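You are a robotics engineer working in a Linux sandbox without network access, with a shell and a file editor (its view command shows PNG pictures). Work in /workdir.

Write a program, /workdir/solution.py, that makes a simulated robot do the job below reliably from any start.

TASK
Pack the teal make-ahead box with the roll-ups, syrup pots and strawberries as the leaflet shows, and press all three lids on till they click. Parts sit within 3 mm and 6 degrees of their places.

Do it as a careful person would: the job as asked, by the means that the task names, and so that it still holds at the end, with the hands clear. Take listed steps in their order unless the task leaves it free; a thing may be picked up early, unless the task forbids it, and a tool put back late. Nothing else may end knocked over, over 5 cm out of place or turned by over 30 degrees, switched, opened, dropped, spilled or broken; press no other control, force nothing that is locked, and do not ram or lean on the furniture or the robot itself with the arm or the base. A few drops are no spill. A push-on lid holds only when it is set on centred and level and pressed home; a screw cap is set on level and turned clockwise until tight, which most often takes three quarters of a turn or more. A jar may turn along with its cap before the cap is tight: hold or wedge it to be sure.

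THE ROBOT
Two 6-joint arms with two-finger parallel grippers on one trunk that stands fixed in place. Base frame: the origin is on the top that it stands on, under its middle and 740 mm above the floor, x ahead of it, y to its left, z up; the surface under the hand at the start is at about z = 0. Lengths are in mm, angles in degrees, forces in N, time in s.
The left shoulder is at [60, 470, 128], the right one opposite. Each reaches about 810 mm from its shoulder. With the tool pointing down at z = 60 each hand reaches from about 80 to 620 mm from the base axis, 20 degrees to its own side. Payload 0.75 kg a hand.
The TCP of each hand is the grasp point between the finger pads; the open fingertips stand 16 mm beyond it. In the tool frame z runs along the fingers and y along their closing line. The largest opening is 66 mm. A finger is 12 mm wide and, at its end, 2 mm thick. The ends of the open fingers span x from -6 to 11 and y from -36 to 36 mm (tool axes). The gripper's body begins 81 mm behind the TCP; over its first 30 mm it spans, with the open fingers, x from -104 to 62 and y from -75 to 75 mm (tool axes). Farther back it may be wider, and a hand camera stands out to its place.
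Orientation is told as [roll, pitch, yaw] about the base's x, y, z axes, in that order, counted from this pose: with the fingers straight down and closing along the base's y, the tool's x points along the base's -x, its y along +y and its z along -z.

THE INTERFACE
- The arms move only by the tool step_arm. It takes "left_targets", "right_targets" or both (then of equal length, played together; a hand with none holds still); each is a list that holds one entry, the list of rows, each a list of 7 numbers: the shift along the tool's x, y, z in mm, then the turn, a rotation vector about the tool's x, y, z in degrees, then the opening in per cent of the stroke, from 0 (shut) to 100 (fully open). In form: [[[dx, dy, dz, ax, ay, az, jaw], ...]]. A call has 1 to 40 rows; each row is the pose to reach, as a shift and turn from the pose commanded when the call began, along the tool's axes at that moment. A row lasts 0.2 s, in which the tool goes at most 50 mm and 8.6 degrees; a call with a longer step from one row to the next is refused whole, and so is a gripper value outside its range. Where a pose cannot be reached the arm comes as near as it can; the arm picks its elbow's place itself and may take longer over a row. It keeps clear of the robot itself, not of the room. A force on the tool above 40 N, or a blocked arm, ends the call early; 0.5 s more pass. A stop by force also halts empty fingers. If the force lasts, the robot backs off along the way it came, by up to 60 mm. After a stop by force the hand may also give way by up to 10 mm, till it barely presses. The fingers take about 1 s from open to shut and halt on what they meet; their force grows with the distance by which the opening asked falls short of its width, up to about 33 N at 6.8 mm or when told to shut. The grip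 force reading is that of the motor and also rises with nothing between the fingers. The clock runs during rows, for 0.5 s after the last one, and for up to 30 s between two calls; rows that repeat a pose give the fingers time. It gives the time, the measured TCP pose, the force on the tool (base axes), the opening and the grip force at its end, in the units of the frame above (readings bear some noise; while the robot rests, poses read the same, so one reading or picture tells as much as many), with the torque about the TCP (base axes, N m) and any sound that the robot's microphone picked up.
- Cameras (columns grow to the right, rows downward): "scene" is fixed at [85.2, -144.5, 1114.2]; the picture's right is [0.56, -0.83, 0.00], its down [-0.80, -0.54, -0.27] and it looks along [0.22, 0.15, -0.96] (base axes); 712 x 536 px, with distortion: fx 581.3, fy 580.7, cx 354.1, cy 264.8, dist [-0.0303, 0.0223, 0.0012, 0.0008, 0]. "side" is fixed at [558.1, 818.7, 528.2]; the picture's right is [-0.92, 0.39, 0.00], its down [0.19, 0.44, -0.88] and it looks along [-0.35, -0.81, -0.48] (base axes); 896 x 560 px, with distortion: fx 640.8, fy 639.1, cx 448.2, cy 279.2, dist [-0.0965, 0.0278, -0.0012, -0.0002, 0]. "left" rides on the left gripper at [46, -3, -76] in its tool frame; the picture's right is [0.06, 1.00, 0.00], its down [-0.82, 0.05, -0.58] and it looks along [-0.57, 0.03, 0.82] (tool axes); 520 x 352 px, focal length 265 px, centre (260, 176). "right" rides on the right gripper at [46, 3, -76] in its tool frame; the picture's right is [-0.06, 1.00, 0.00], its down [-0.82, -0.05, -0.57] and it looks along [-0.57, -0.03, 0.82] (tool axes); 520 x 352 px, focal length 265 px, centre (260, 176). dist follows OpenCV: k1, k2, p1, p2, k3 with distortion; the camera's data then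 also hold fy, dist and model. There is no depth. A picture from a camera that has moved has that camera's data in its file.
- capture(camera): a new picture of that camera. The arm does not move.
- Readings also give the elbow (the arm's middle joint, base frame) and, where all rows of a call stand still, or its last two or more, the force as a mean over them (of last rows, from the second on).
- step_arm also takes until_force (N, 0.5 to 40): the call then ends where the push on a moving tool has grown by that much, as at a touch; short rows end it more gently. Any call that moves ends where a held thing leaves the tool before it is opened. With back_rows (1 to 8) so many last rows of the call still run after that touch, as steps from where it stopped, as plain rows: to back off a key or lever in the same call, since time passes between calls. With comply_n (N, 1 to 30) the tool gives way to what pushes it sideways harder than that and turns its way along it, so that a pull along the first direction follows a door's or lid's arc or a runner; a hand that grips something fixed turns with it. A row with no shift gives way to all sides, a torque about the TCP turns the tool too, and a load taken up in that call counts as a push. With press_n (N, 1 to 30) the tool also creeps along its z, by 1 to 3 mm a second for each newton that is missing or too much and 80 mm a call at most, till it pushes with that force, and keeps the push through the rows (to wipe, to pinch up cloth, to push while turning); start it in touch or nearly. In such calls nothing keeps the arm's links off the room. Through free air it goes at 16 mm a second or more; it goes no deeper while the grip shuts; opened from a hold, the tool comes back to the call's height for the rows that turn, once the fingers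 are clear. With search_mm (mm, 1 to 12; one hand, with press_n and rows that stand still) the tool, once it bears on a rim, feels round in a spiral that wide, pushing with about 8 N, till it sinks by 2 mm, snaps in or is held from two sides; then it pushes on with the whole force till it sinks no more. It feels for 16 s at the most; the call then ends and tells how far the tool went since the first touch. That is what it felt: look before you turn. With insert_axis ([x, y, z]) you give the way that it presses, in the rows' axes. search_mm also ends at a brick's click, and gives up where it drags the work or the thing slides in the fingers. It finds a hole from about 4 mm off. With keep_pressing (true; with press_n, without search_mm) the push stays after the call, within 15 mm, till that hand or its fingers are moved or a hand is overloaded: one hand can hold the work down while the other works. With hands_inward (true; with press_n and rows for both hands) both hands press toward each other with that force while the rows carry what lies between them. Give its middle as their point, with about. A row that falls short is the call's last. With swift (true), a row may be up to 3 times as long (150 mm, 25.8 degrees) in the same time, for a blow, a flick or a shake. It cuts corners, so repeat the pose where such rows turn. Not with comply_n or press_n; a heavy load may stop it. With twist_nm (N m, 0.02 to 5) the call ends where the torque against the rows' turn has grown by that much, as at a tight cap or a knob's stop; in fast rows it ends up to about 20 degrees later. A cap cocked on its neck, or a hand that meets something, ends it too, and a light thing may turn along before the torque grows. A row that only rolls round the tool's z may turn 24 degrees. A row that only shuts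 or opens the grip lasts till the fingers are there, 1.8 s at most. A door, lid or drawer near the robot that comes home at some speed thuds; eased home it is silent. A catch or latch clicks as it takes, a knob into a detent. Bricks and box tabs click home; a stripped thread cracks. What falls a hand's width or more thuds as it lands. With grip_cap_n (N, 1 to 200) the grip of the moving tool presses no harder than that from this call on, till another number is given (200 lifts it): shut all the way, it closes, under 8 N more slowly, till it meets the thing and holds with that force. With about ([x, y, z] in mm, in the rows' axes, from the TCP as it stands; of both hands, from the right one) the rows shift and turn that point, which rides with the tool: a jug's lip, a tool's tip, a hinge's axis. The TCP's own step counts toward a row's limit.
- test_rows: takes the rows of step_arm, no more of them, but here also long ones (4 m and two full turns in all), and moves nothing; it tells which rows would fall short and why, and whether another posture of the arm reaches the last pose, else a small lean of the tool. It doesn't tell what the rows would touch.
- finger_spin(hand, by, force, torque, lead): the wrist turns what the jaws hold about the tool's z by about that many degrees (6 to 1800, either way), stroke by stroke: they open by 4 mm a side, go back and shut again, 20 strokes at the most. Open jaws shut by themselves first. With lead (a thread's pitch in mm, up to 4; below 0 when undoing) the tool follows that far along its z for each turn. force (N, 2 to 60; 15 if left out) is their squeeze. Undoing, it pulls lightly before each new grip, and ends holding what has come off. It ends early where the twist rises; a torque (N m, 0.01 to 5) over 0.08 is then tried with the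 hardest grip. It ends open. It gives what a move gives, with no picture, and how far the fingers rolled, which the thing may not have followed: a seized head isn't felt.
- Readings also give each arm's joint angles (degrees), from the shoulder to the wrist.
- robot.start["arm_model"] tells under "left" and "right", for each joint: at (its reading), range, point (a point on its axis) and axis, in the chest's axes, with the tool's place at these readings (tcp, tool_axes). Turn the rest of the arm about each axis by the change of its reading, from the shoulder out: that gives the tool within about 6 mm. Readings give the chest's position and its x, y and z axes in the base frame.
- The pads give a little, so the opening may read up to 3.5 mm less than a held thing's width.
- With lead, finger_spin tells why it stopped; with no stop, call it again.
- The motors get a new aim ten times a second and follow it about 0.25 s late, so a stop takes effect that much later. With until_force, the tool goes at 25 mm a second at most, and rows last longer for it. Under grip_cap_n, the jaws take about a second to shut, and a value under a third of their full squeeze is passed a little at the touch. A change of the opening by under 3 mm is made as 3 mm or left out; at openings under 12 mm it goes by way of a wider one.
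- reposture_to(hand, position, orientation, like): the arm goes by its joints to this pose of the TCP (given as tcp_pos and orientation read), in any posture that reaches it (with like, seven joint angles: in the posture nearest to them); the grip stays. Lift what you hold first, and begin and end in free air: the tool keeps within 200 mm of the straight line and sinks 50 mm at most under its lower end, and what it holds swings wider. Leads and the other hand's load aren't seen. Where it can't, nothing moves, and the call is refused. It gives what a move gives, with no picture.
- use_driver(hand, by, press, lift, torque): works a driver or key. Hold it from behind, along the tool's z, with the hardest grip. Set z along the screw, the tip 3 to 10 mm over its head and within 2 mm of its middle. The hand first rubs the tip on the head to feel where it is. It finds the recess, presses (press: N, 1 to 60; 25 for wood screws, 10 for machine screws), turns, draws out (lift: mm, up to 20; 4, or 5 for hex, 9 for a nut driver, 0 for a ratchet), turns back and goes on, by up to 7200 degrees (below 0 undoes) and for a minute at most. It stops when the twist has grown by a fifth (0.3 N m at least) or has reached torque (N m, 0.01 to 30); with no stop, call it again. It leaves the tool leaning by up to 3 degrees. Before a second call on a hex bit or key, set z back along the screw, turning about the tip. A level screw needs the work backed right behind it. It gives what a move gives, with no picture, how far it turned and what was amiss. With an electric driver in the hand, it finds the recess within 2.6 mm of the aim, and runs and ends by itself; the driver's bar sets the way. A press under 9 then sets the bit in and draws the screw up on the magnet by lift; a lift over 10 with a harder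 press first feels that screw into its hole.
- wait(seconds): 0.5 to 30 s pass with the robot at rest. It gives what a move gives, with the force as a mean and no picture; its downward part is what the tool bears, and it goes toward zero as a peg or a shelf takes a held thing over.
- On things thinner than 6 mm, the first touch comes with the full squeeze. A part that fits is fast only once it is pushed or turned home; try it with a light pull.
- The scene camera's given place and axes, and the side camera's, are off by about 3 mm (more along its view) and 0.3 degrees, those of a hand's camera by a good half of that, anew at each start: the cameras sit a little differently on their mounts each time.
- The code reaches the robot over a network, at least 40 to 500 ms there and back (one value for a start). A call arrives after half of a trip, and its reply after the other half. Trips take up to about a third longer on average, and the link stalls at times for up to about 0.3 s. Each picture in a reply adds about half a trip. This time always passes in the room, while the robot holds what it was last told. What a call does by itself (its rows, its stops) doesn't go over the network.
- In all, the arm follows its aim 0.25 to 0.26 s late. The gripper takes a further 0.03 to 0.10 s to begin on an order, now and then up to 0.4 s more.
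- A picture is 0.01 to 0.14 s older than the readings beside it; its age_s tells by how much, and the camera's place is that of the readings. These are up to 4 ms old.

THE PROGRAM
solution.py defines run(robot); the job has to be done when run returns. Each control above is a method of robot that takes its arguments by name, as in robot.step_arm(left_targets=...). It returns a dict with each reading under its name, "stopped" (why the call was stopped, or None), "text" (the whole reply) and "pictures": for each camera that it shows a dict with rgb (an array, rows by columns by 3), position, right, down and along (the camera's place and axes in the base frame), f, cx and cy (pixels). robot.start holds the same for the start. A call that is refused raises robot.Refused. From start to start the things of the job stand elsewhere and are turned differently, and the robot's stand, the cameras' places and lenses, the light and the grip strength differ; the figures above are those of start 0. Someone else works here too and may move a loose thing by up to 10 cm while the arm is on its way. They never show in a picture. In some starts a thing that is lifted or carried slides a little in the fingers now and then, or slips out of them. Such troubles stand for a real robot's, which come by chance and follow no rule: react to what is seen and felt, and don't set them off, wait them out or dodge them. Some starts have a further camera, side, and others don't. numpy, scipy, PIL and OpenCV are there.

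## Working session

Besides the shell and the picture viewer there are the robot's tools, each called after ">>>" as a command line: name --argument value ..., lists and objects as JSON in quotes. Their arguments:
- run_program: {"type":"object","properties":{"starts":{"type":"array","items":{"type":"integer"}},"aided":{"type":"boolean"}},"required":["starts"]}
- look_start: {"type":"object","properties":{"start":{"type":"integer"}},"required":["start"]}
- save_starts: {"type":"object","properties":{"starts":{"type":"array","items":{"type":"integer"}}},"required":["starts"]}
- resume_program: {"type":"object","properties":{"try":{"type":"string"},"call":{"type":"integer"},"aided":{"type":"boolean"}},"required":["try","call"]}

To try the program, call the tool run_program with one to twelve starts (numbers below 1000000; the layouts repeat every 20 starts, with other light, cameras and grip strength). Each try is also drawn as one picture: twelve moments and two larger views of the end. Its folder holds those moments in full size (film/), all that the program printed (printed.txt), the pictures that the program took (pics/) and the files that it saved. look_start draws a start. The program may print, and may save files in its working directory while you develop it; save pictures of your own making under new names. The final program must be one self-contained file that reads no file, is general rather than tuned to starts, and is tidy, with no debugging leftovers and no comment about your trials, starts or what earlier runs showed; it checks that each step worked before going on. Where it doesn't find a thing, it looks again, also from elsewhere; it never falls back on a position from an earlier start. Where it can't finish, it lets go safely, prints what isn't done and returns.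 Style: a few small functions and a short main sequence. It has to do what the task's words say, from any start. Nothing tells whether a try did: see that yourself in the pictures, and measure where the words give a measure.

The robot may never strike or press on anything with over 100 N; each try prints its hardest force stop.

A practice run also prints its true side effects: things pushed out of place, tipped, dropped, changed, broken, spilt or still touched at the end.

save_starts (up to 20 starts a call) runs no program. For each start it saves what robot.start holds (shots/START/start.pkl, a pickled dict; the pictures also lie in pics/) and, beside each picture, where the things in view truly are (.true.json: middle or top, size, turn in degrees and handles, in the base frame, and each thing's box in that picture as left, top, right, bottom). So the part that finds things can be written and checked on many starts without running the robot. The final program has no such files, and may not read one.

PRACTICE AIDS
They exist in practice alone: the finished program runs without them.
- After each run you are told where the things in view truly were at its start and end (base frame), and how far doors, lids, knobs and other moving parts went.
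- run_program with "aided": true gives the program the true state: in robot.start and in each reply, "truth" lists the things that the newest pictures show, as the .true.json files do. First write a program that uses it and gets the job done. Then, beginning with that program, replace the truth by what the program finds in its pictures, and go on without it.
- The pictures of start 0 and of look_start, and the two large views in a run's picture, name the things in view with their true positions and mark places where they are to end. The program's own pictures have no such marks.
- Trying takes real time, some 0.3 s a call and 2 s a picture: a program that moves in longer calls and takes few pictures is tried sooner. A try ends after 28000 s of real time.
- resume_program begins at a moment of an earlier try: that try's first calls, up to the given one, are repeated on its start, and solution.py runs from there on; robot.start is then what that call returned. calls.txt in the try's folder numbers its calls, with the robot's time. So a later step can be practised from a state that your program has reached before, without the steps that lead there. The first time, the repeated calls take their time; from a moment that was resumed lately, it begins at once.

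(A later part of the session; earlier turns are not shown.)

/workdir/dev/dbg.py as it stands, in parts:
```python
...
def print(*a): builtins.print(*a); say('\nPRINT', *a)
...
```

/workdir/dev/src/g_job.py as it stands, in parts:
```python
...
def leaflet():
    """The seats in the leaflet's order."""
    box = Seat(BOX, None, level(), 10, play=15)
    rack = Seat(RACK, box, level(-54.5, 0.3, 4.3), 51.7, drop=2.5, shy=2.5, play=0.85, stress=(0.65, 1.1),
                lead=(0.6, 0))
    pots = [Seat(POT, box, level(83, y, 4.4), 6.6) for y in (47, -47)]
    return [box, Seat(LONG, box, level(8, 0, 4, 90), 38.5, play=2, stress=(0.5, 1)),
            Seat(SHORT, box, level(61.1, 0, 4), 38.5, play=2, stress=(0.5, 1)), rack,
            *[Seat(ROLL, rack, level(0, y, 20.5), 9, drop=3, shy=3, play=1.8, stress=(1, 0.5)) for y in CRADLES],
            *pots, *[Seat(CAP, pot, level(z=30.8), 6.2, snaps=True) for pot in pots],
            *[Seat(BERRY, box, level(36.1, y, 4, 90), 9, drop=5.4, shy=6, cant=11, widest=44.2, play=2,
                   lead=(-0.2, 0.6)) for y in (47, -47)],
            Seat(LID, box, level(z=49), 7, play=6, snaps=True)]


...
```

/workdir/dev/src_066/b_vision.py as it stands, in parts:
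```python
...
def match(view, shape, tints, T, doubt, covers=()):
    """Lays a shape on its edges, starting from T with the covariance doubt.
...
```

View /workdir/runs/068_start251/film.png

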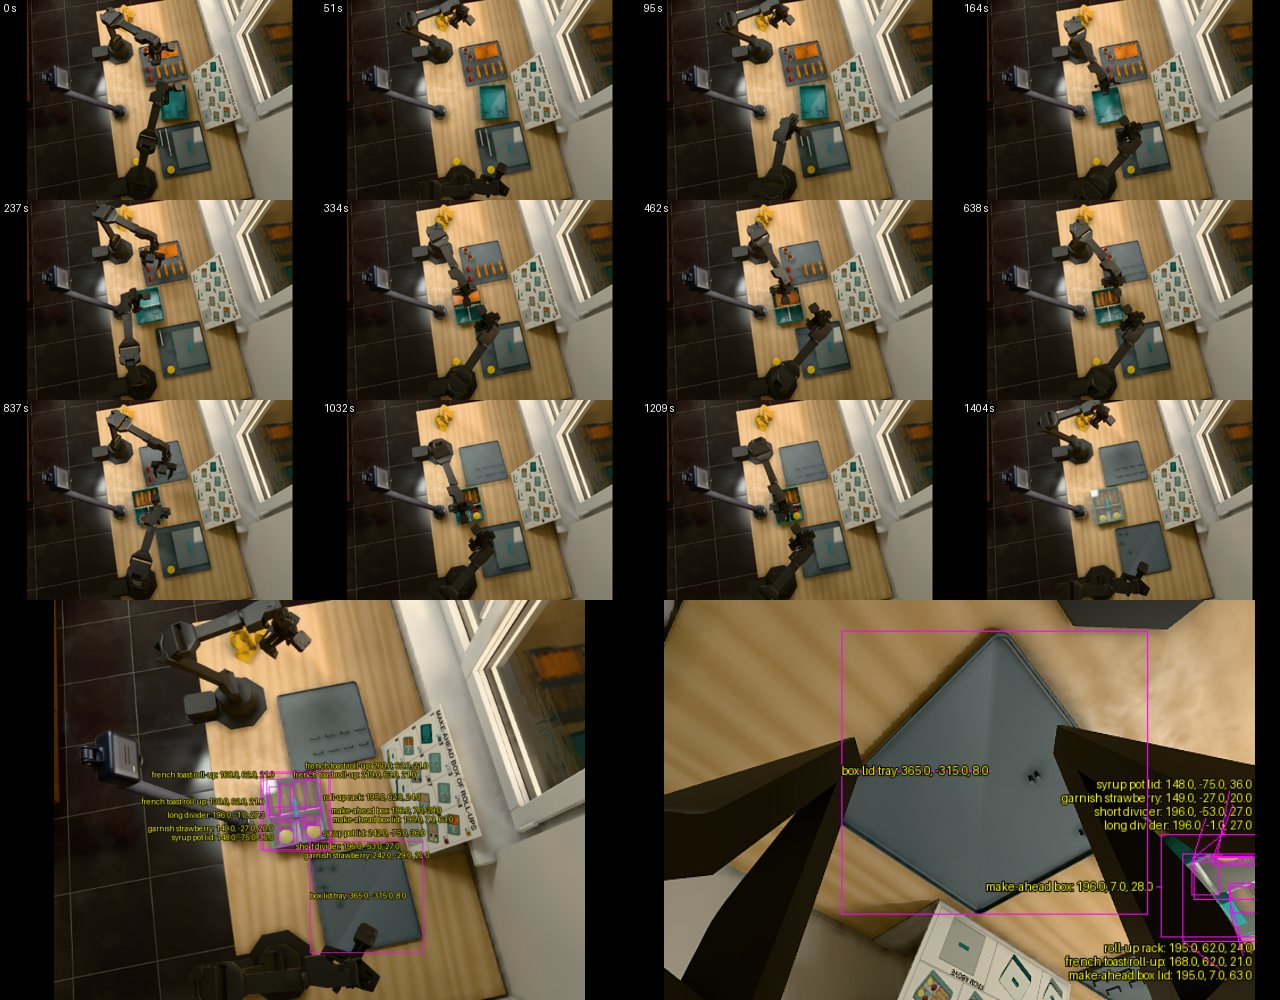

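View /workdir/runs/068_start242/film.png

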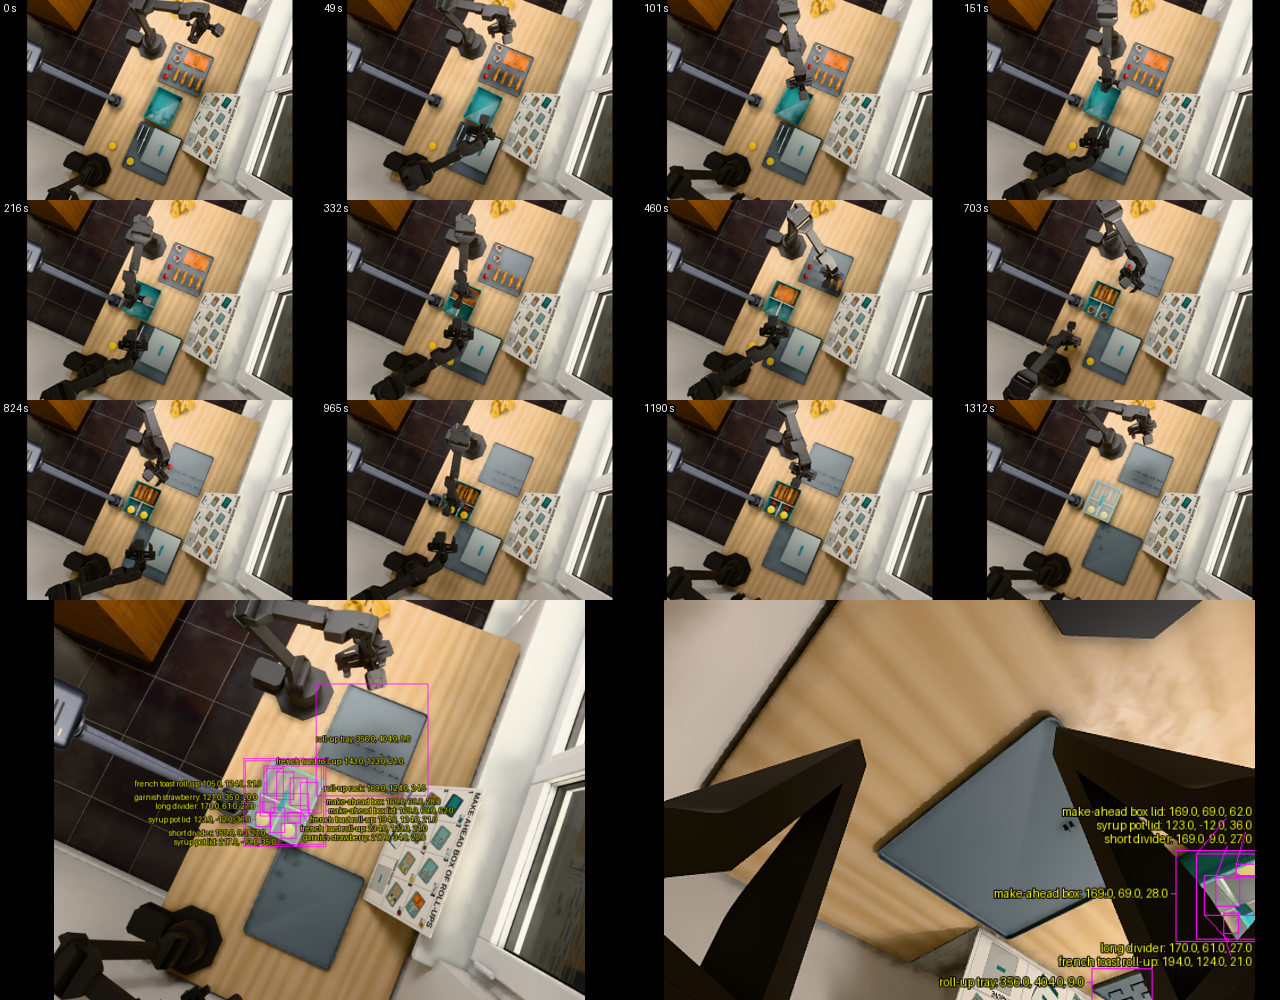

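```bash
cd /workdir; grep -h "CHECK roll-up True" runs/06[57]_*/trace.txt | head -8; grep -n "CHECK" -B8 -A8 dev/dbg*.py | head -70
cat > w/st.py <<'E'
import re,glob,numpy as np
rows=[]
for f in sorted(glob.glob('runs/06[0-7]_*/trace.txt')+glob.glob('runs/05[5-9]_*/trace.txt')):
    for l in open(f):
        m=re.match(r'CHECK roll-up (\w+) offset \[(.*?)\] tries (\d) rel \[(.*?)\] TRUE in box \((\S+) (\S+) (\S+)',l)
        if m:
            off=[float(x) for x in m[2].split()]; rel=[float(x) for x in m[4].split()]
            x,y=float(m[5]),float(m[6])
            g=min((64.15,-64.15,26.1,-26.1),key=lambda g:abs(g-y))
            if off[0]<6 and abs(x+54.3)<6: rows.append((m[1]=='True',int(m[3]),off[0],rel[0],rel[1],x+54.3,y-g,g))
R=np.array(rows,float); print(len(R),'accepted',R[:,0].mean())
for g in (64.15,-64.15,26.1,-26.1):
    r=R[R[:,7]==g]; print(g,len(r),'est',r[:,3:5].mean(0).round(2),r[:,3:5].std(0).round(2),'true',r[:,5:7].mean(0).round(2),r[:,5:7].std(0).round(2),'corr',np.corrcoef(r[:,3],r[:,5])[0,1].round(2),np.corrcoef(r[:,4],r[:,6])[0,1].round(2),'err sd',(r[:,3:5]-r[:,5:7]).std(0).round(2))
A=R[R[:,0]==1]; e=np.hypot(A[:,5],A[:,6]); print('accepted true err pct',np.percentile(e,[50,90,97,100]).round(2))
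for r in A[np.argsort(-e)[:12]]: print(r.round(2))
E
python3 w/st.py
```

```text
CHECK roll-up True offset [1.08 0.57 0.06] tries 1 rel [ 0.7  1.   0.6  0.   0.  -0.1] TRUE in box (-55.0 -66.0 21.0 | 0.0 tilt 0.0) 12
CHECK roll-up True offset [0.81 0.78 0.24] tries 1 rel [-0.5 -0.6  0.6 -0.  -0.2 -0.2] TRUE in box (-54.0 64.0 21.0 | 0.0 tilt 0.0) 12
CHECK roll-up True offset [0.42 0.47 0.2 ] tries 1 rel [-0.1 -0.4  0.4  0.   0.   0.2] TRUE in box (-54.0 -26.0 21.0 | 0.0 tilt 0.0) 10
CHECK roll-up True offset [1.01 0.67 0.17] tries 1 rel [ 0.6  0.9  0.5  0.  -0.2  0. ] TRUE in box (-55.0 24.0 21.0 | 0.0 tilt 0.0) 13
CHECK roll-up True offset [1.51 0.9  0.07] tries 1 rel [ 0.9  1.1  0.8  0.  -0.1  0. ] TRUE in box (-55.0 -66.0 21.0 | 0.0 tilt 0.0) 12
CHECK roll-up True offset [0.85 0.42 0.26] tries 1 rel [ 0.4 -0.4  0.3  0.   0.2  0.2] TRUE in box (-55.0 65.0 21.0 | 0.0 tilt 0.0) 2
CHECK roll-up True offset [1.22 0.63 0.11] tries 1 rel [ 0.6  1.1  0.6 -0.  -0.1  0.1] TRUE in box (-56.0 -28.0 21.0 | 0.0 tilt 0.0) 6
CHECK roll-up True offset [0.79 0.43 0.47] tries 1 rel [ 0.2 -0.3  0.1 -0.2  0.4  0.2] TRUE in box (-55.0 26.0 21.0 | 0.0 tilt 0.0) 13
93-for _n in ('fill', 'approach', 'grasp', 'shift', 'carry', 'insert', 'let_go', 'press', 'recover', 'stroke'): _wrap(_n)
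94-_lower = lower
95-def lower(room, arm, seat, turn, height):
96-    _lower(room, arm, seat, turn, height); say(' OFF', seat.offset().round(1), end='')
97-_filled = Seat.filled
98-def filled(self, margin=0):
99-    ok = _filled(self, margin)
100-    if margin and ok: return ok
101:    say(f"\nCHECK {self.kind.name} {ok} offset {self.offset()} tries {self.tries} rel {twist(inv(self.place()) @ self.thing.place()).round(1)}", end='')
102-    B = [true_pose(t) for t in DBG['truth'] or [] if t['name'] == 'make-ahead box']
103-    c = [t for t in DBG['truth'] or [] if NAMES.get(t['name']) is self.kind]
104-    if B and c and self.base and self.tries:
105-        t = min(c, key=lambda t: norm(t['centre'] - self.thing.place()[:3, 3])); say(' TRUE in box', show(inv(B[0]) @ true_pose(t)), t['tilt'], end='')
106-    return ok
107-Seat.filled = filled
108-_run = run
109-def run(robot):
198 accepted 0.9696969696969697
64.15 49 est [ 0.25 -0.36] [0.57 0.62] true [-0.32 -0.07] [0.81 1.1 ] corr -0.42 -0.8 err sd [1.16 1.65]
-64.15 51 est [0.54 0.61] [0.79 0.47] true [-0.38 -0.67] [1.01 0.86] corr -0.69 -0.73 err sd [1.65 1.24]
26.1 50 est [-0.02  0.23] [0.67 0.69] true [-0.03 -0.44] [0.92 1.18] corr -0.75 -0.88 err sd [1.49 1.81]
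-26.1 48 est [0.09 0.07] [0.5  0.68] true [-0.09 -0.01] [0.75 1.19] corr -0.37 -0.86 err sd [1.04 1.81]
accepted true err pct [1.14 2.21 2.51 3.78]
[  1.     2.     2.24  -1.6    0.9    3.3   -1.85 -64.15]
[  1.     1.     1.71   0.9    1.4    0.3   -2.85 -64.15]
[  1.     1.     0.84   0.5   -0.6   -1.7    2.1  -26.1 ]
[  1.     1.     1.22   0.6    1.1   -1.7   -1.9  -26.1 ]
[ 1.    1.    1.71  1.   -1.2  -1.7   1.85 64.15]
[ 1.    1.    1.11  0.2  -1.1  -1.7   1.85 64.15]
[  1.     1.     1.73   1.2    1.    -1.7   -1.85 -64.15]
[ 1.    1.    1.03  0.5  -0.9  -1.7   1.85 64.15]
[ 1.   1.   1.3 -0.7  1.2  1.3 -2.1 26.1]
[ 1.   1.   1.9 -1.4 -0.4  2.3  0.9 26.1]
[  1.     1.     1.58   0.9    1.2    1.3   -1.9  -26.1 ]
[ 1.    1.    1.17 -0.8   0.5   2.3  -0.1  26.1 ]
```

```bash
cd /workdir; cat >> w/st.py <<'E'
print('----')
from scipy.optimize import brentq
A=R[(R[:,0]==1)&(R[:,1]==1)]; e=np.hypot(A[:,5],A[:,6])
L=[]
for r in A:
    f=lambda l:np.hypot(abs(r[3])+l,0.5*(abs(r[4])+l))-r[2]
    L.append(brentq(f,0,3) if f(0)<0 else 0)
L=np.array(L); print('leeway',L.mean().round(2),L.max().round(2))
for sy in (0.5,0.8,1.0,1.1,1.2,1.4):
    o=np.hypot(abs(A[:,3])+L,sy*(abs(A[:,4])+L)); ok=o<1.95
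    print(sy,'extra shifts %.1f%%'%(100*(~ok).mean()),'worst kept',np.sort(e[ok])[-5:].round(2),'mean true of rejected',e[~ok].mean().round(2) if (~ok).any() else None,'kept>2.2: %.1f%%'%(100*(e[ok]>2.2).mean()))
print('after shifts'); print(R[R[:,1]>1].round(2))
E
python3 w/st.py | sed -n '/----/,$p'; grep -n "ROLL = " -A5 dev/src/c_parts.py
```

```text
----
leeway 0.33 0.92
0.5 extra shifts 0.5% worst kept [2.51 2.51 2.55 2.7  2.87] mean true of rejected 0.95 kept>2.2: 10.5%
0.8 extra shifts 5.5% worst kept [2.51 2.51 2.51 2.55 2.7 ] mean true of rejected 1.77 kept>2.2: 9.3%
1.0 extra shifts 11.5% worst kept [2.47 2.51 2.51 2.55 2.7 ] mean true of rejected 1.71 kept>2.2: 8.7%
1.1 extra shifts 16.5% worst kept [2.26 2.3  2.51 2.55 2.7 ] mean true of rejected 1.75 kept>2.2: 7.2%
1.2 extra shifts 19.8% worst kept [2.26 2.26 2.3  2.51 2.7 ] mean true of rejected 1.74 kept>2.2: 6.2%
1.4 extra shifts 29.1% worst kept [2.26 2.26 2.3  2.51 2.7 ] mean true of rejected 1.6 kept>2.2: 6.2%
after shifts
[[  1.     2.     1.56  -0.8   -0.2    0.3    0.15 -64.15]
 [  1.     2.     2.24  -1.6    0.9    3.3   -1.85 -64.15]
 [  1.     2.     1.17  -0.4    0.5    0.3   -1.1   26.1 ]
 [  1.     2.     0.72   0.2    0.3    1.3   -1.15  64.15]
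 [  1.     2.     1.19  -0.3    0.8   -0.7   -2.1   26.1 ]
 [  1.     2.     0.38   0.1    0.2    0.3   -0.1   26.1 ]
 [  1.     2.     0.4    0.    -0.5   -0.7   -0.1   26.1 ]
 [  1.     2.     0.52   0.1   -0.6    0.3    0.9   26.1 ]
 [  1.     2.     0.22  -0.1   -0.     0.3    0.15 -64.15]
 [  1.     2.     1.7    1.3    0.2   -1.7   -0.15  64.15]]
204:ROLL = Kind("roll-up", 4, roll_solids(), [golden], [((27, 40), (0.56, 2), (40, 999))], axes=(0,),
205-            holds=[(0, 0, 0), (-9, 0, 1.5), (9, 0, 1.5)], past=5, peek=13, width=25.6, squeeze=1.5, soft=True,
206-            vague=0.015, leans=[(lean, 0) for lean in (0, -11, 11, -17, 17)])
207-CAP = Kind("pot lid", 2, [lathe([(24.1, 0), (24.1, 10.5)])], [yellow], [((39, 62), (0.52, 2), (60, 999))],
208-           turns=ROUND, axes=(2,), holds=[(0, 0, 6)], past=3.5, width=48, squeeze=8,
209-           leans=[(0, 0), (0, 12), (0, 24)])
```

```bash
cd /workdir; cp -r dev/src dev/src_068; sed -i 's/play=1.8, stress=(1, 0.5)) for y in CRADLES/play=1.8, stress=(1, 0.9)) for y in CRADLES/' dev/src/g_job.py; cat dev/src/*.py > solution.py; cp solution.py dev/final_069.py; diff dev/final_068.py solution.py; python3 -c "import solution"; rm -rf __pycache__
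```

```text
1872c1872
<             *[Seat(ROLL, rack, level(0, y, 20.5), 9, drop=3, shy=3, play=1.8, stress=(1, 0.5)) for y in CRADLES],
---
>             *[Seat(ROLL, rack, level(0, y, 20.5), 9, drop=3, shy=3, play=1.8, stress=(1, 0.9)) for y in CRADLES],
```

>>> run_program --starts '[254,256,257,258,259,260,261,267,269,271,272,275]'

```text
start 254: the program ran to its end; ended at 1280 s after 715 calls; force stops 0; side effects: none; picture: runs/069_start254/film.png
truly, at the start (base frame, mm): make-ahead box middle [345.0, 90.0, 28.0], turned -90.0 degrees; long divider middle [283.0, -160.0, 27.0], turned -90.0 degrees; short divider middle [243.0, -125.0, 27.0], turned -90.0 degrees; roll-up rack middle [410.0, 480.0, 24.0], turned -90.0 degrees; french toast roll-up middle [484.0, 325.0, 22.0], turned -90.0 degrees; french toast roll-up middle [428.0, 325.0, 22.0], turned -90.0 degrees; french toast roll-up middle [372.0, 325.0, 22.0], turned -90.0 degrees; french toast roll-up middle [316.0, 325.0, 22.0], turned -90.0 degrees; syrup pot middle [260.0, 510.0, 21.0], turned -90.0 degrees; garnish strawberry middle [253.0, 360.0, 21.0], turned -90.0 degrees; syrup pot middle [260.0, 435.0, 21.0], turned -90.0 degrees; garnish strawberry middle [253.0, 285.0, 21.0], turned -90.0 degrees; syrup pot lid middle [74.0, -246.0, 5.0], turned 179.0 degrees; syrup pot lid middle [255.0, -325.0, 9.0], turned -90.0 degrees; make-ahead box lid middle [415.0, -215.0, 18.0], turned -90.0 degrees; roll-up tray middle [365.0, 395.0, 9.0], turned -90.0 degrees
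truly, at the end (base frame, mm): make-ahead box middle [193.0, 77.0, 28.0], turned -90.0 degrees; long divider middle [193.0, 69.0, 27.0], turned 180.0 degrees; short divider middle [193.0, 16.0, 27.0], turned -90.0 degrees; roll-up rack middle [193.0, 130.0, 24.0], turned -90.0 degrees; french toast roll-up middle [219.0, 131.0, 21.0], turned -89.0 degrees; french toast roll-up middle [166.0, 131.0, 21.0], turned -90.0 degrees; french toast roll-up middle [258.0, 131.0, 21.0], turned -90.0 degrees; french toast roll-up middle [128.0, 130.0, 21.0], turned -90.0 degrees; syrup pot middle [146.0, -5.0, 21.0], turned 166.0 degrees; garnish strawberry middle [253.0, 358.0, 21.0], turned -89.0 degrees; syrup pot middle [240.0, -6.0, 21.0], turned -134.0 degrees; garnish strawberry middle [260.0, 279.0, 24.0], turned -12.0 degrees; syrup pot lid middle [239.0, -6.0, 36.0], turned -121.0 degrees; syrup pot lid middle [146.0, -5.0, 35.0], turned -44.0 degrees; make-ahead box lid middle [415.0, -215.0, 18.0], turned -90.0 degrees; roll-up tray middle [364.0, 396.0, 9.0], turned -89.0 degrees
Setback: stopped in row 7 (left hand): the held thing left the tool; the commanded pose is now the measured one
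Setback: stopped in row 13 (left hand): the held thing left the tool; the commanded pose is now the measured one
Setback: the strawberry is not where it was
Setback: stopped in row 5 (left hand): the force on the tool changed by as much as was asked; the commanded pose now lies on the row's line, as far along as the tool got
Setback: the strawberry is not where it was
Setback: the strawberry is not where it was
Setback: the strawberry is not where it was
Setback: the strawberry has tipped in the fingers
Setback: the strawberry is not where it was
Setback: the strawberry has tipped in the fingers
Setback: the strawberry has tipped in the fingers
Setback: the strawberry is not where it was
Setback: the strawberry is not where it was
Setback: the strawberry is not where it was
Stopped: the strawberry could not be put in place
Not done: strawberry, strawberry, box lid

start 256: the program ran to its end; ended at 1088 s after 601 calls; force stops 0; side effects: none; picture: runs/069_start256/film.png
truly, at the start (base frame, mm): make-ahead box middle [338.0, 88.0, 28.0], turned -96.0 degrees; long divider middle [283.0, -160.0, 27.0], turned -90.0 degrees; short divider middle [243.0, -125.0, 27.0], turned -90.0 degrees; roll-up rack middle [410.0, 480.0, 24.0], turned -90.0 degrees; french toast roll-up middle [484.0, 325.0, 22.0], turned -90.0 degrees; french toast roll-up middle [428.0, 325.0, 22.0], turned -90.0 degrees; french toast roll-up middle [372.0, 325.0, 22.0], turned -90.0 degrees; french toast roll-up middle [316.0, 325.0, 22.0], turned -90.0 degrees; syrup pot middle [281.0, 517.0, 21.0], turned -117.0 degrees; garnish strawberry middle [253.0, 360.0, 21.0], turned -90.0 degrees; syrup pot middle [260.0, 435.0, 21.0], turned -90.0 degrees; garnish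 strawberry middle [253.0, 285.0, 21.0], turned -90.0 degrees; syrup pot lid middle [75.0, -299.0, 5.0], turned -66.0 degrees; syrup pot lid middle [247.0, -334.0, 9.0], turned -33.0 degrees; make-ahead box lid middle [415.0, -215.0, 18.0], turned -90.0 degrees; roll-up tray middle [365.0, 395.0, 9.0], turned -90.0 degrees
truly, at the end (base frame, mm): make-ahead box middle [192.0, 73.0, 28.0], turned -90.0 degrees; long divider middle [192.0, 65.0, 27.0], turned 180.0 degrees; short divider middle [192.0, 13.0, 27.0], turned -90.0 degrees; roll-up rack middle [193.0, 127.0, 24.0], turned -90.0 degrees; french toast roll-up middle [218.0, 128.0, 21.0], turned -90.0 degrees; french toast roll-up middle [168.0, 127.0, 21.0], turned -90.0 degrees; french toast roll-up middle [257.0, 127.0, 21.0], turned -90.0 degrees; french toast roll-up middle [128.0, 128.0, 21.0], turned -90.0 degrees; syrup pot middle [146.0, -9.0, 21.0], turned 137.0 degrees; garnish strawberry middle [145.0, 37.0, 20.0], turned 0.0 degrees; syrup pot middle [239.0, -9.0, 21.0], turned -134.0 degrees; garnish strawberry middle [238.0, 37.0, 20.0], turned 1.0 degrees; syrup pot lid middle [146.0, -9.0, 36.0], turned -96.0 degrees; syrup pot lid middle [239.0, -9.0, 36.0], turned 18.0 degrees; make-ahead box lid middle [192.0, 73.0, 62.0], turned -90.0 degrees; roll-up tray middle [365.0, 395.0, 9.0], turned -90.0 degrees
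Setback: the rack is not where it was
Setback: stopped in row 6 (right hand): the held thing left the tool; the commanded pose is now the measured one
The box is packed and its three lids have clicked.

start 257: the program ran to its end; ended at 1101 s after 601 calls; force stops 0; side effects: none; picture: runs/069_start257/film.png
truly, at the start (base frame, mm): make-ahead box middle [348.0, -4.0, 28.0], turned -1.0 degrees; long divider middle [205.0, -293.0, 23.0], turned 92.0 degrees; short divider middle [243.0, -225.0, 27.0], turned -90.0 degrees; roll-up rack middle [410.0, 380.0, 24.0], turned -90.0 degrees; french toast roll-up middle [484.0, 225.0, 22.0], turned -90.0 degrees; french toast roll-up middle [428.0, 225.0, 22.0], turned -90.0 degrees; french toast roll-up middle [372.0, 225.0, 22.0], turned -90.0 degrees; french toast roll-up middle [316.0, 225.0, 22.0], turned -90.0 degrees; syrup pot middle [260.0, 410.0, 21.0], turned -90.0 degrees; garnish strawberry middle [253.0, 260.0, 21.0], turned -90.0 degrees; syrup pot middle [260.0, 335.0, 21.0], turned -90.0 degrees; garnish strawberry middle [253.0, 185.0, 21.0], turned -90.0 degrees; syrup pot lid middle [100.0, -339.0, 5.0], turned -159.0 degrees; syrup pot lid middle [255.0, -425.0, 9.0], turned -90.0 degrees; make-ahead box lid middle [415.0, -315.0, 18.0], turned -90.0 degrees; roll-up tray middle [365.0, 295.0, 9.0], turned -90.0 degrees
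truly, at the end (base frame, mm): make-ahead box middle [194.0, 5.0, 28.0], turned -90.0 degrees; long divider middle [194.0, -3.0, 27.0], turned 0.0 degrees; short divider middle [194.0, -56.0, 27.0], turned -90.0 degrees; roll-up rack middle [194.0, 60.0, 24.0], turned -90.0 degrees; french toast roll-up middle [220.0, 60.0, 21.0], turned 90.0 degrees; french toast roll-up middle [170.0, 59.0, 21.0], turned -90.0 degrees; french toast roll-up middle [257.0, 59.0, 21.0], turned -90.0 degrees; french toast roll-up middle [129.0, 60.0, 21.0], turned -90.0 degrees; syrup pot middle [147.0, -77.0, 21.0], turned -136.0 degrees; garnish strawberry middle [148.0, -30.0, 20.0], turned 2.0 degrees; syrup pot middle [241.0, -78.0, 21.0], turned -45.0 degrees; garnish strawberry middle [240.0, -31.0, 20.0], turned 0.0 degrees; syrup pot lid middle [241.0, -78.0, 36.0], turned -99.0 degrees; syrup pot lid middle [147.0, -77.0, 35.0], turned -30.0 degrees; make-ahead box lid middle [195.0, 5.0, 63.0], turned -90.0 degrees; box lid tray middle [366.0, -315.0, 8.0], turned -90.0 degrees
Setback: stopped in row 6 (left hand): the held thing left the tool; the commanded pose is now the measured one
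The box is packed and its three lids have clicked.

start 258: the program ran to its end; ended at 1018 s after 612 calls; force stops 0; side effects: none; picture: runs/069_start258/film.png
truly, at the start (base frame, mm): make-ahead box middle [339.0, 92.0, 28.0], turned 7.0 degrees; long divider middle [162.0, -201.0, 23.0], turned -113.0 degrees; short divider middle [243.0, -125.0, 27.0], turned -90.0 degrees; roll-up rack middle [410.0, 480.0, 24.0], turned -90.0 degrees; french toast roll-up middle [484.0, 325.0, 22.0], turned -90.0 degrees; french toast roll-up middle [428.0, 325.0, 22.0], turned -90.0 degrees; french toast roll-up middle [372.0, 325.0, 22.0], turned -90.0 degrees; french toast roll-up middle [316.0, 325.0, 22.0], turned -90.0 degrees; syrup pot middle [260.0, 510.0, 21.0], turned -90.0 degrees; garnish strawberry middle [253.0, 360.0, 21.0], turned -90.0 degrees; syrup pot middle [260.0, 435.0, 21.0], turned -90.0 degrees; garnish strawberry middle [253.0, 285.0, 21.0], turned -90.0 degrees; syrup pot lid middle [245.0, -245.0, 9.0], turned -90.0 degrees; syrup pot lid middle [255.0, -325.0, 9.0], turned -90.0 degrees; make-ahead box lid middle [415.0, -215.0, 18.0], turned -90.0 degrees; roll-up tray middle [365.0, 395.0, 9.0], turned -90.0 degrees
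truly, at the end (base frame, mm): make-ahead box middle [199.0, 72.0, 28.0], turned -90.0 degrees; long divider middle [199.0, 65.0, 27.0], turned 0.0 degrees; short divider middle [199.0, 13.0, 27.0], turned -90.0 degrees; roll-up rack middle [198.0, 125.0, 24.0], turned -90.0 degrees; french toast roll-up middle [225.0, 126.0, 21.0], turned -90.0 degrees; french toast roll-up middle [171.0, 126.0, 21.0], turned -90.0 degrees; french toast roll-up middle [261.0, 126.0, 21.0], turned -90.0 degrees; french toast roll-up middle [133.0, 127.0, 21.0], turned -90.0 degrees; syrup pot middle [152.0, -10.0, 21.0], turned 164.0 degrees; garnish strawberry middle [152.0, 36.0, 20.0], turned -1.0 degrees; syrup pot middle [245.0, -11.0, 21.0], turned -149.0 degrees; garnish strawberry middle [245.0, 36.0, 20.0], turned 0.0 degrees; syrup pot lid middle [245.0, -10.0, 36.0], turned -82.0 degrees; syrup pot lid middle [152.0, -10.0, 35.0], turned -49.0 degrees; make-ahead box lid middle [199.0, 72.0, 62.0], turned -90.0 degrees; roll-up tray middle [365.0, 395.0, 9.0], turned -90.0 degrees
The box is packed and its three lids have clicked.

start 259: the program ran to its end; ended at 1422 s after 695 calls; force stops 0; side effects: none; picture: runs/069_start259/film.png
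truly, at the start (base frame, mm): make-ahead box middle [299.0, -30.0, 28.0], turned 3.0 degrees; long divider middle [283.0, -260.0, 27.0], turned -90.0 degrees; short divider middle [243.0, -225.0, 27.0], turned -90.0 degrees; roll-up rack middle [410.0, 380.0, 24.0], turned -90.0 degrees; french toast roll-up middle [484.0, 225.0, 22.0], turned -90.0 degrees; french toast roll-up middle [428.0, 225.0, 22.0], turned -90.0 degrees; french toast roll-up middle [372.0, 225.0, 22.0], turned -90.0 degrees; french toast roll-up middle [316.0, 225.0, 22.0], turned -90.0 degrees; syrup pot middle [260.0, 410.0, 21.0], turned -90.0 degrees; garnish strawberry middle [253.0, 260.0, 21.0], turned -90.0 degrees; syrup pot middle [260.0, 335.0, 21.0], turned -90.0 degrees; garnish strawberry middle [253.0, 185.0, 21.0], turned -90.0 degrees; syrup pot lid middle [94.0, -338.0, 5.0], turned -48.0 degrees; syrup pot lid middle [255.0, -425.0, 9.0], turned -90.0 degrees; make-ahead box lid middle [415.0, -315.0, 18.0], turned -90.0 degrees; make-ahead box leaflet middle [630.0, -10.0, 133.0], turned -90.0 degrees
truly, at the end (base frame, mm): make-ahead box middle [191.0, 5.0, 28.0], turned -91.0 degrees; long divider middle [191.0, -3.0, 27.0], turned -1.0 degrees; short divider middle [190.0, -55.0, 27.0], turned -91.0 degrees; roll-up rack middle [192.0, 59.0, 24.0], turned -91.0 degrees; french toast roll-up middle [218.0, 58.0, 21.0], turned 89.0 degrees; french toast roll-up middle [165.0, 58.0, 21.0], turned -91.0 degrees; french toast roll-up middle [256.0, 58.0, 21.0], turned -91.0 degrees; french toast roll-up middle [127.0, 60.0, 21.0], turned -91.0 degrees; syrup pot middle [143.0, -77.0, 21.0], turned -105.0 degrees; garnish strawberry middle [144.0, -32.0, 20.0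], turned 1.0 degrees; syrup pot middle [237.0, -78.0, 21.0], turned -44.0 degrees; garnish strawberry middle [237.0, -32.0, 20.0], turned -1.0 degrees; syrup pot lid middle [237.0, -78.0, 35.0], turned 13.0 degrees; syrup pot lid middle [143.0, -77.0, 35.0], turned -32.0 degrees; make-ahead box lid middle [191.0, 5.0, 62.0], turned -91.0 degrees; box lid tray middle [365.0, -315.0, 8.0], turned -90.0 degrees
Setback: the left hand falls short
Setback: the roll-up has tipped in the fingers
Setback: stopped in row 4 (right hand): the force on the tool changed by as much as was asked; the commanded pose now lies on the row's line, as far along as the tool got
Setback: the strawberry is not where it was
The box is packed and its three lids have clicked.

start 260: the program ran to its end; ended at 955 s after 575 calls; force stops 0; side effects: none; picture: runs/069_start260/film.png
truly, at the start (base frame, mm): make-ahead box middle [344.0, -11.0, 28.0], turned -83.0 degrees; long divider middle [283.0, -260.0, 27.0], turned -90.0 degrees; short divider middle [243.0, -225.0, 27.0], turned -90.0 degrees; roll-up rack middle [395.0, 359.0, 24.0], turned 87.0 degrees; french toast roll-up middle [484.0, 225.0, 22.0], turned -90.0 degrees; french toast roll-up middle [428.0, 225.0, 22.0], turned -90.0 degrees; french toast roll-up middle [372.0, 225.0, 22.0], turned -90.0 degrees; french toast roll-up middle [316.0, 225.0, 22.0], turned -90.0 degrees; syrup pot middle [260.0, 410.0, 21.0], turned -90.0 degrees; garnish strawberry middle [253.0, 260.0, 21.0], turned -90.0 degrees; syrup pot middle [260.0, 335.0, 21.0], turned -90.0 degrees; garnish strawberry middle [253.0, 185.0, 21.0], turned -90.0 degrees; syrup pot lid middle [132.0, -285.0, 5.0], turned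 85.0 degrees; syrup pot lid middle [264.0, -447.0, 9.0], turned -79.0 degrees; make-ahead box lid middle [415.0, -315.0, 18.0], turned -90.0 degrees; roll-up tray middle [365.0, 295.0, 9.0], turned -90.0 degrees
truly, at the end (base frame, mm): make-ahead box middle [187.0, 3.0, 28.0], turned -90.0 degrees; long divider middle [187.0, -6.0, 27.0], turned 0.0 degrees; short divider middle [187.0, -58.0, 27.0], turned -90.0 degrees; roll-up rack middle [187.0, 57.0, 24.0], turned 90.0 degrees; french toast roll-up middle [214.0, 57.0, 21.0], turned 90.0 degrees; french toast roll-up middle [160.0, 57.0, 21.0], turned -90.0 degrees; french toast roll-up middle [252.0, 57.0, 21.0], turned -90.0 degrees; french toast roll-up middle [122.0, 58.0, 21.0], turned -90.0 degrees; syrup pot middle [141.0, -79.0, 21.0], turned -120.0 degrees; garnish strawberry middle [141.0, -33.0, 20.0], turned 1.0 degrees; syrup pot middle [234.0, -80.0, 21.0], turned -63.0 degrees; garnish strawberry middle [234.0, -34.0, 20.0], turned 5.0 degrees; syrup pot lid middle [234.0, -80.0, 36.0], turned 84.0 degrees; syrup pot lid middle [141.0, -79.0, 36.0], turned -34.0 degrees; make-ahead box lid middle [187.0, 3.0, 63.0], turned -90.0 degrees; box lid tray middle [365.0, -315.0, 8.0], turned -90.0 degrees
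The box is packed and its three lids have clicked.

start 261: the program ran to its end; ended at 1171 s after 674 calls; force stops 0; side effects: none; picture: runs/069_start261/film.png
truly, at the start (base frame, mm): make-ahead box middle [362.0, -19.0, 28.0], turned -93.0 degrees; long divider middle [130.0, -268.0, 23.0], turned -130.0 degrees; short divider middle [243.0, -225.0, 27.0], turned -90.0 degrees; roll-up rack middle [410.0, 380.0, 24.0], turned -90.0 degrees; french toast roll-up middle [484.0, 225.0, 22.0], turned -90.0 degrees; french toast roll-up middle [428.0, 225.0, 22.0], turned -90.0 degrees; french toast roll-up middle [372.0, 225.0, 22.0], turned -90.0 degrees; french toast roll-up middle [316.0, 225.0, 22.0], turned -90.0 degrees; syrup pot middle [240.0, 425.0, 21.0], turned 82.0 degrees; garnish strawberry middle [253.0, 260.0, 21.0], turned -90.0 degrees; syrup pot middle [260.0, 335.0, 21.0], turned -90.0 degrees; garnish strawberry middle [253.0, 185.0, 21.0], turned -90.0 degrees; syrup pot lid middle [245.0, -345.0, 9.0], turned -90.0 degrees; syrup pot lid middle [261.0, -447.0, 9.0], turned 12.0 degrees; make-ahead box lid middle [415.0, -315.0, 18.0], turned -90.0 degrees; roll-up tray middle [365.0, 295.0, 9.0], turned -90.0 degrees
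truly, at the end (base frame, mm): make-ahead box middle [195.0, 7.0, 28.0], turned -90.0 degrees; long divider middle [194.0, -1.0, 27.0], turned 180.0 degrees; short divider middle [194.0, -53.0, 27.0], turned -90.0 degrees; roll-up rack middle [195.0, 61.0, 24.0], turned -90.0 degrees; french toast roll-up middle [220.0, 61.0, 21.0], turned -90.0 degrees; french toast roll-up middle [168.0, 61.0, 21.0], turned -90.0 degrees; french toast roll-up middle [260.0, 60.0, 21.0], turned -90.0 degrees; french toast roll-up middle [130.0, 61.0, 21.0], turned -90.0 degrees; syrup pot middle [148.0, -75.0, 21.0], turned 21.0 degrees; garnish strawberry middle [149.0, -30.0, 20.0], turned 3.0 degrees; syrup pot middle [241.0, -77.0, 21.0], turned -44.0 degrees; garnish strawberry middle [241.0, -29.0, 20.0], turned 0.0 degrees; syrup pot lid middle [241.0, -77.0, 36.0], turned -31.0 degrees; syrup pot lid middle [148.0, -75.0, 35.0], turned 42.0 degrees; make-ahead box lid middle [195.0, 7.0, 62.0], turned -90.0 degrees; box lid tray middle [365.0, -315.0, 8.0], turned -90.0 degrees
The box is packed and its three lids have clicked.

start 267: the program ran to its end; ended at 906 s after 599 calls; force stops 0; side effects: none; picture: runs/069_start267/film.png
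truly, at the start (base frame, mm): make-ahead box middle [305.0, 90.0, 28.0], turned -14.0 degrees; long divider middle [283.0, -160.0, 27.0], turned -90.0 degrees; short divider middle [243.0, -125.0, 27.0], turned -90.0 degrees; roll-up rack middle [400.0, 482.0, 24.0], turned -89.0 degrees; french toast roll-up middle [476.0, 328.0, 22.0], turned -89.0 degrees; french toast roll-up middle [420.0, 327.0, 22.0], turned -89.0 degrees; french toast roll-up middle [365.0, 326.0, 22.0], turned -89.0 degrees; french toast roll-up middle [309.0, 325.0, 22.0], turned -89.0 degrees; syrup pot middle [258.0, 528.0, 21.0], turned 100.0 degrees; garnish strawberry middle [245.0, 359.0, 21.0], turned -89.0 degrees; syrup pot middle [265.0, 439.0, 21.0], turned 130.0 degrees; garnish strawberry middle [246.0, 284.0, 21.0], turned -89.0 degrees; syrup pot lid middle [113.0, -170.0, 5.0], turned -68.0 degrees; syrup pot lid middle [276.0, -324.0, 9.0], turned 73.0 degrees; make-ahead box lid middle [415.0, -215.0, 18.0], turned -90.0 degrees; roll-up tray middle [357.0, 396.0, 9.0], turned -89.0 degrees
truly, at the end (base frame, mm): make-ahead box middle [200.0, 74.0, 28.0], turned -90.0 degrees; long divider middle [201.0, 66.0, 27.0], turned 180.0 degrees; short divider middle [200.0, 14.0, 27.0], turned -90.0 degrees; roll-up rack middle [200.0, 129.0, 24.0], turned -90.0 degrees; french toast roll-up middle [225.0, 129.0, 21.0], turned -90.0 degrees; french toast roll-up middle [173.0, 129.0, 21.0], turned -91.0 degrees; french toast roll-up middle [265.0, 129.0, 21.0], turned -90.0 degrees; french toast roll-up middle [135.0, 130.0, 21.0], turned -90.0 degrees; syrup pot middle [153.0, -8.0, 21.0], turned -5.0 degrees; garnish strawberry middle [153.0, 38.0, 20.0], turned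 1.0 degrees; syrup pot middle [248.0, -8.0, 21.0], turned 85.0 degrees; garnish strawberry middle [247.0, 38.0, 20.0], turned 1.0 degrees; syrup pot lid middle [247.0, -8.0, 36.0], turned -67.0 degrees; syrup pot lid middle [153.0, -8.0, 35.0], turned 118.0 degrees; make-ahead box lid middle [200.0, 74.0, 62.0], turned -90.0 degrees; roll-up tray middle [357.0, 396.0, 9.0], turned -89.0 degrees
The box is packed and its three lids have clicked.

start 269: the program ran to its end; ended at 954 s after 602 calls; force stops 0; side effects: none; picture: runs/069_start269/film.png
truly, at the start (base frame, mm): make-ahead box middle [328.0, 100.0, 28.0], turned -89.0 degrees; long divider middle [283.0, -160.0, 27.0], turned -90.0 degrees; short divider middle [243.0, -125.0, 27.0], turned -90.0 degrees; roll-up rack middle [418.0, 449.0, 25.0], turned -97.0 degrees; french toast roll-up middle [484.0, 325.0, 22.0], turned -90.0 degrees; french toast roll-up middle [428.0, 325.0, 22.0], turned -90.0 degrees; french toast roll-up middle [372.0, 325.0, 22.0], turned -90.0 degrees; french toast roll-up middle [316.0, 325.0, 22.0], turned -90.0 degrees; syrup pot middle [260.0, 510.0, 21.0], turned -90.0 degrees; garnish strawberry middle [253.0, 360.0, 21.0], turned -90.0 degrees; syrup pot middle [260.0, 435.0, 21.0], turned -90.0 degrees; garnish strawberry middle [253.0, 285.0, 21.0], turned -90.0 degrees; syrup pot lid middle [140.0, -298.0, 5.0], turned -79.0 degrees; syrup pot lid middle [255.0, -325.0, 9.0], turned -90.0 degrees; make-ahead box lid middle [415.0, -215.0, 18.0], turned -90.0 degrees; box lid tray middle [365.0, -215.0, 8.0], turned -90.0 degrees
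truly, at the end (base frame, mm): make-ahead box middle [196.0, 74.0, 28.0], turned -90.0 degrees; long divider middle [195.0, 66.0, 27.0], turned 180.0 degrees; short divider middle [196.0, 13.0, 27.0], turned -90.0 degrees; roll-up rack middle [196.0, 128.0, 24.0], turned -90.0 degrees; french toast roll-up middle [221.0, 129.0, 21.0], turned -90.0 degrees; french toast roll-up middle [169.0, 128.0, 21.0], turned -90.0 degrees; french toast roll-up middle [261.0, 128.0, 21.0], turned -90.0 degrees; french toast roll-up middle [131.0, 129.0, 21.0], turned -90.0 degrees; syrup pot middle [149.0, -8.0, 21.0], turned 165.0 degrees; garnish strawberry middle [150.0, 39.0, 20.0], turned 0.0 degrees; syrup pot middle [243.0, -9.0, 21.0], turned -134.0 degrees; garnish strawberry middle [243.0, 37.0, 20.0], turned 0.0 degrees; syrup pot lid middle [244.0, -9.0, 36.0], turned -50.0 degrees; syrup pot lid middle [149.0, -8.0, 36.0], turned -44.0 degrees; make-ahead box lid middle [196.0, 74.0, 62.0], turned -90.0 degrees; roll-up tray middle [365.0, 395.0, 9.0], turned -90.0 degrees
Setback: the box lid is not where it was
The box is packed and its three lids have clicked.

start 271: the program ran to its end; ended at 980 s after 617 calls; force stops 0; side effects: none; picture: runs/069_start271/film.png
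truly, at the start (base frame, mm): make-ahead box middle [372.0, -2.0, 28.0], turned -97.0 degrees; long divider middle [283.0, -260.0, 27.0], turned -90.0 degrees; short divider middle [243.0, -225.0, 27.0], turned -90.0 degrees; roll-up rack middle [405.0, 398.0, 24.0], turned -89.0 degrees; french toast roll-up middle [481.0, 245.0, 22.0], turned -89.0 degrees; french toast roll-up middle [426.0, 244.0, 22.0], turned -89.0 degrees; french toast roll-up middle [370.0, 243.0, 22.0], turned -89.0 degrees; french toast roll-up middle [314.0, 242.0, 22.0], turned -89.0 degrees; syrup pot middle [255.0, 426.0, 21.0], turned -89.0 degrees; garnish strawberry middle [250.0, 275.0, 21.0], turned -89.0 degrees; syrup pot middle [276.0, 364.0, 21.0], turned -61.0 degrees; garnish strawberry middle [252.0, 200.0, 21.0], turned -89.0 degrees; syrup pot lid middle [59.0, -339.0, 5.0], turned 138.0 degrees; syrup pot lid middle [266.0, -430.0, 9.0], turned -121.0 degrees; make-ahead box lid middle [415.0, -315.0, 18.0], turned -90.0 degrees; roll-up tray middle [362.0, 312.0, 9.0], turned -89.0 degrees
truly, at the end (base frame, mm): make-ahead box middle [196.0, 8.0, 28.0], turned -90.0 degrees; long divider middle [196.0, 1.0, 27.0], turned 0.0 degrees; short divider middle [196.0, -53.0, 27.0], turned -90.0 degrees; roll-up rack middle [196.0, 62.0, 24.0], turned -90.0 degrees; french toast roll-up middle [221.0, 62.0, 21.0], turned -90.0 degrees; french toast roll-up middle [169.0, 63.0, 21.0], turned -90.0 degrees; french toast roll-up middle [260.0, 61.0, 21.0], turned -90.0 degrees; french toast roll-up middle [131.0, 63.0, 21.0], turned -90.0 degrees; syrup pot middle [149.0, -74.0, 21.0], turned -144.0 degrees; garnish strawberry middle [149.0, -28.0, 20.0], turned -2.0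 degrees; syrup pot middle [244.0, -74.0, 21.0], turned -46.0 degrees; garnish strawberry middle [244.0, -27.0, 20.0], turned -2.0 degrees; syrup pot lid middle [244.0, -74.0, 36.0], turned 170.0 degrees; syrup pot lid middle [149.0, -74.0, 35.0], turned -47.0 degrees; make-ahead box lid middle [196.0, 8.0, 63.0], turned -90.0 degrees; box lid tray middle [365.0, -315.0, 8.0], turned -90.0 degrees
Setback: stopped in row 7 (left hand): the held thing left the tool; the commanded pose is now the measured one
The box is packed and its three lids have clicked.

start 272: the program ran to its end; ended at 1302 s after 690 calls; force stops 0; side effects: none; picture: runs/069_start272/film.png
truly, at the start (base frame, mm): make-ahead box middle [266.0, -34.0, 28.0], turned -7.0 degrees; long divider middle [283.0, -260.0, 27.0], turned -90.0 degrees; short divider middle [243.0, -225.0, 27.0], turned -90.0 degrees; roll-up rack middle [410.0, 380.0, 24.0], turned -90.0 degrees; french toast roll-up middle [484.0, 225.0, 22.0], turned -90.0 degrees; french toast roll-up middle [428.0, 225.0, 22.0], turned -90.0 degrees; french toast roll-up middle [372.0, 225.0, 22.0], turned -90.0 degrees; french toast roll-up middle [316.0, 225.0, 22.0], turned -90.0 degrees; syrup pot middle [260.0, 410.0, 21.0], turned -90.0 degrees; garnish strawberry middle [253.0, 260.0, 21.0], turned -90.0 degrees; syrup pot middle [260.0, 335.0, 21.0], turned -90.0 degrees; garnish strawberry middle [253.0, 185.0, 21.0], turned -90.0 degrees; syrup pot lid middle [135.0, -312.0, 5.0], turned -47.0 degrees; syrup pot lid middle [255.0, -425.0, 9.0], turned -90.0 degrees; make-ahead box lid middle [415.0, -315.0, 18.0], turned -90.0 degrees; make-ahead box leaflet middle [636.0, -26.0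, 133.0], turned -91.0 degrees
truly, at the end (base frame, mm): make-ahead box middle [194.0, 6.0, 28.0], turned -91.0 degrees; long divider middle [194.0, -2.0, 27.0], turned -1.0 degrees; short divider middle [194.0, -54.0, 27.0], turned -91.0 degrees; roll-up rack middle [196.0, 58.0, 24.0], turned -91.0 degrees; french toast roll-up middle [223.0, 58.0, 21.0], turned 89.0 degrees; french toast roll-up middle [169.0, 59.0, 21.0], turned -91.0 degrees; french toast roll-up middle [259.0, 58.0, 21.0], turned -92.0 degrees; french toast roll-up middle [131.0, 61.0, 21.0], turned -91.0 degrees; syrup pot middle [146.0, -76.0, 21.0], turned -136.0 degrees; garnish strawberry middle [146.0, -31.0, 20.0], turned 0.0 degrees; syrup pot middle [241.0, -77.0, 21.0], turned -58.0 degrees; garnish strawberry middle [239.0, -32.0, 20.0], turned 2.0 degrees; syrup pot lid middle [241.0, -77.0, 36.0], turned 12.0 degrees; syrup pot lid middle [146.0, -76.0, 35.0], turned -16.0 degrees; make-ahead box lid middle [194.0, 6.0, 63.0], turned -91.0 degrees; box lid tray middle [365.0, -315.0, 8.0], turned -90.0 degrees
Setback: the box is not where it was
The box is packed and its three lids have clicked.

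start 275: the program ran to its end; ended at 1006 s after 618 calls; force stops 0; side effects: none; picture: runs/069_start275/film.png
truly, at the start (base frame, mm): make-ahead box middle [336.0, -10.0, 28.0], turned -84.0 degrees; long divider middle [283.0, -260.0, 27.0], turned -90.0 degrees; short divider middle [243.0, -225.0, 27.0], turned -90.0 degrees; roll-up rack middle [410.0, 380.0, 24.0], turned -90.0 degrees; french toast roll-up middle [484.0, 225.0, 22.0], turned -90.0 degrees; french toast roll-up middle [428.0, 225.0, 22.0], turned -90.0 degrees; french toast roll-up middle [372.0, 225.0, 22.0], turned -90.0 degrees; french toast roll-up middle [316.0, 225.0, 22.0], turned -90.0 degrees; syrup pot middle [254.0, 420.0, 21.0], turned -49.0 degrees; garnish strawberry middle [253.0, 260.0, 21.0], turned -90.0 degrees; syrup pot middle [260.0, 335.0, 21.0], turned -90.0 degrees; garnish strawberry middle [253.0, 185.0, 21.0], turned -90.0 degrees; syrup pot lid middle [132.0, -354.0, 5.0], turned 161.0 degrees; syrup pot lid middle [255.0, -425.0, 9.0], turned -90.0 degrees; make-ahead box lid middle [415.0, -315.0, 18.0], turned -90.0 degrees; roll-up tray middle [365.0, 295.0, 9.0], turned -90.0 degrees
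truly, at the end (base frame, mm): make-ahead box middle [192.0, 1.0, 28.0], turned -90.0 degrees; long divider middle [192.0, -6.0, 27.0], turned 180.0 degrees; short divider middle [191.0, -59.0, 27.0], turned -90.0 degrees; roll-up rack middle [192.0, 56.0, 24.0], turned -90.0 degrees; french toast roll-up middle [219.0, 56.0, 21.0], turned 90.0 degrees; french toast roll-up middle [165.0, 56.0, 21.0], turned -90.0 degrees; french toast roll-up middle [257.0, 55.0, 21.0], turned -90.0 degrees; french toast roll-up middle [128.0, 56.0, 21.0], turned -90.0 degrees; syrup pot middle [145.0, -81.0, 21.0], turned -110.0 degrees; garnish strawberry middle [145.0, -35.0, 20.0], turned -2.0 degrees; syrup pot middle [238.0, -81.0, 21.0], turned -61.0 degrees; garnish strawberry middle [239.0, -34.0, 20.0], turned -1.0 degrees; syrup pot lid middle [238.0, -81.0, 36.0], turned -109.0 degrees; syrup pot lid middle [145.0, -81.0, 35.0], turned -15.0 degrees; make-ahead box lid middle [192.0, 1.0, 62.0], turned -90.0 degrees; box lid tray middle [365.0, -315.0, 8.0], turned -90.0 degrees
The box is packed and its three lids have clicked.
```

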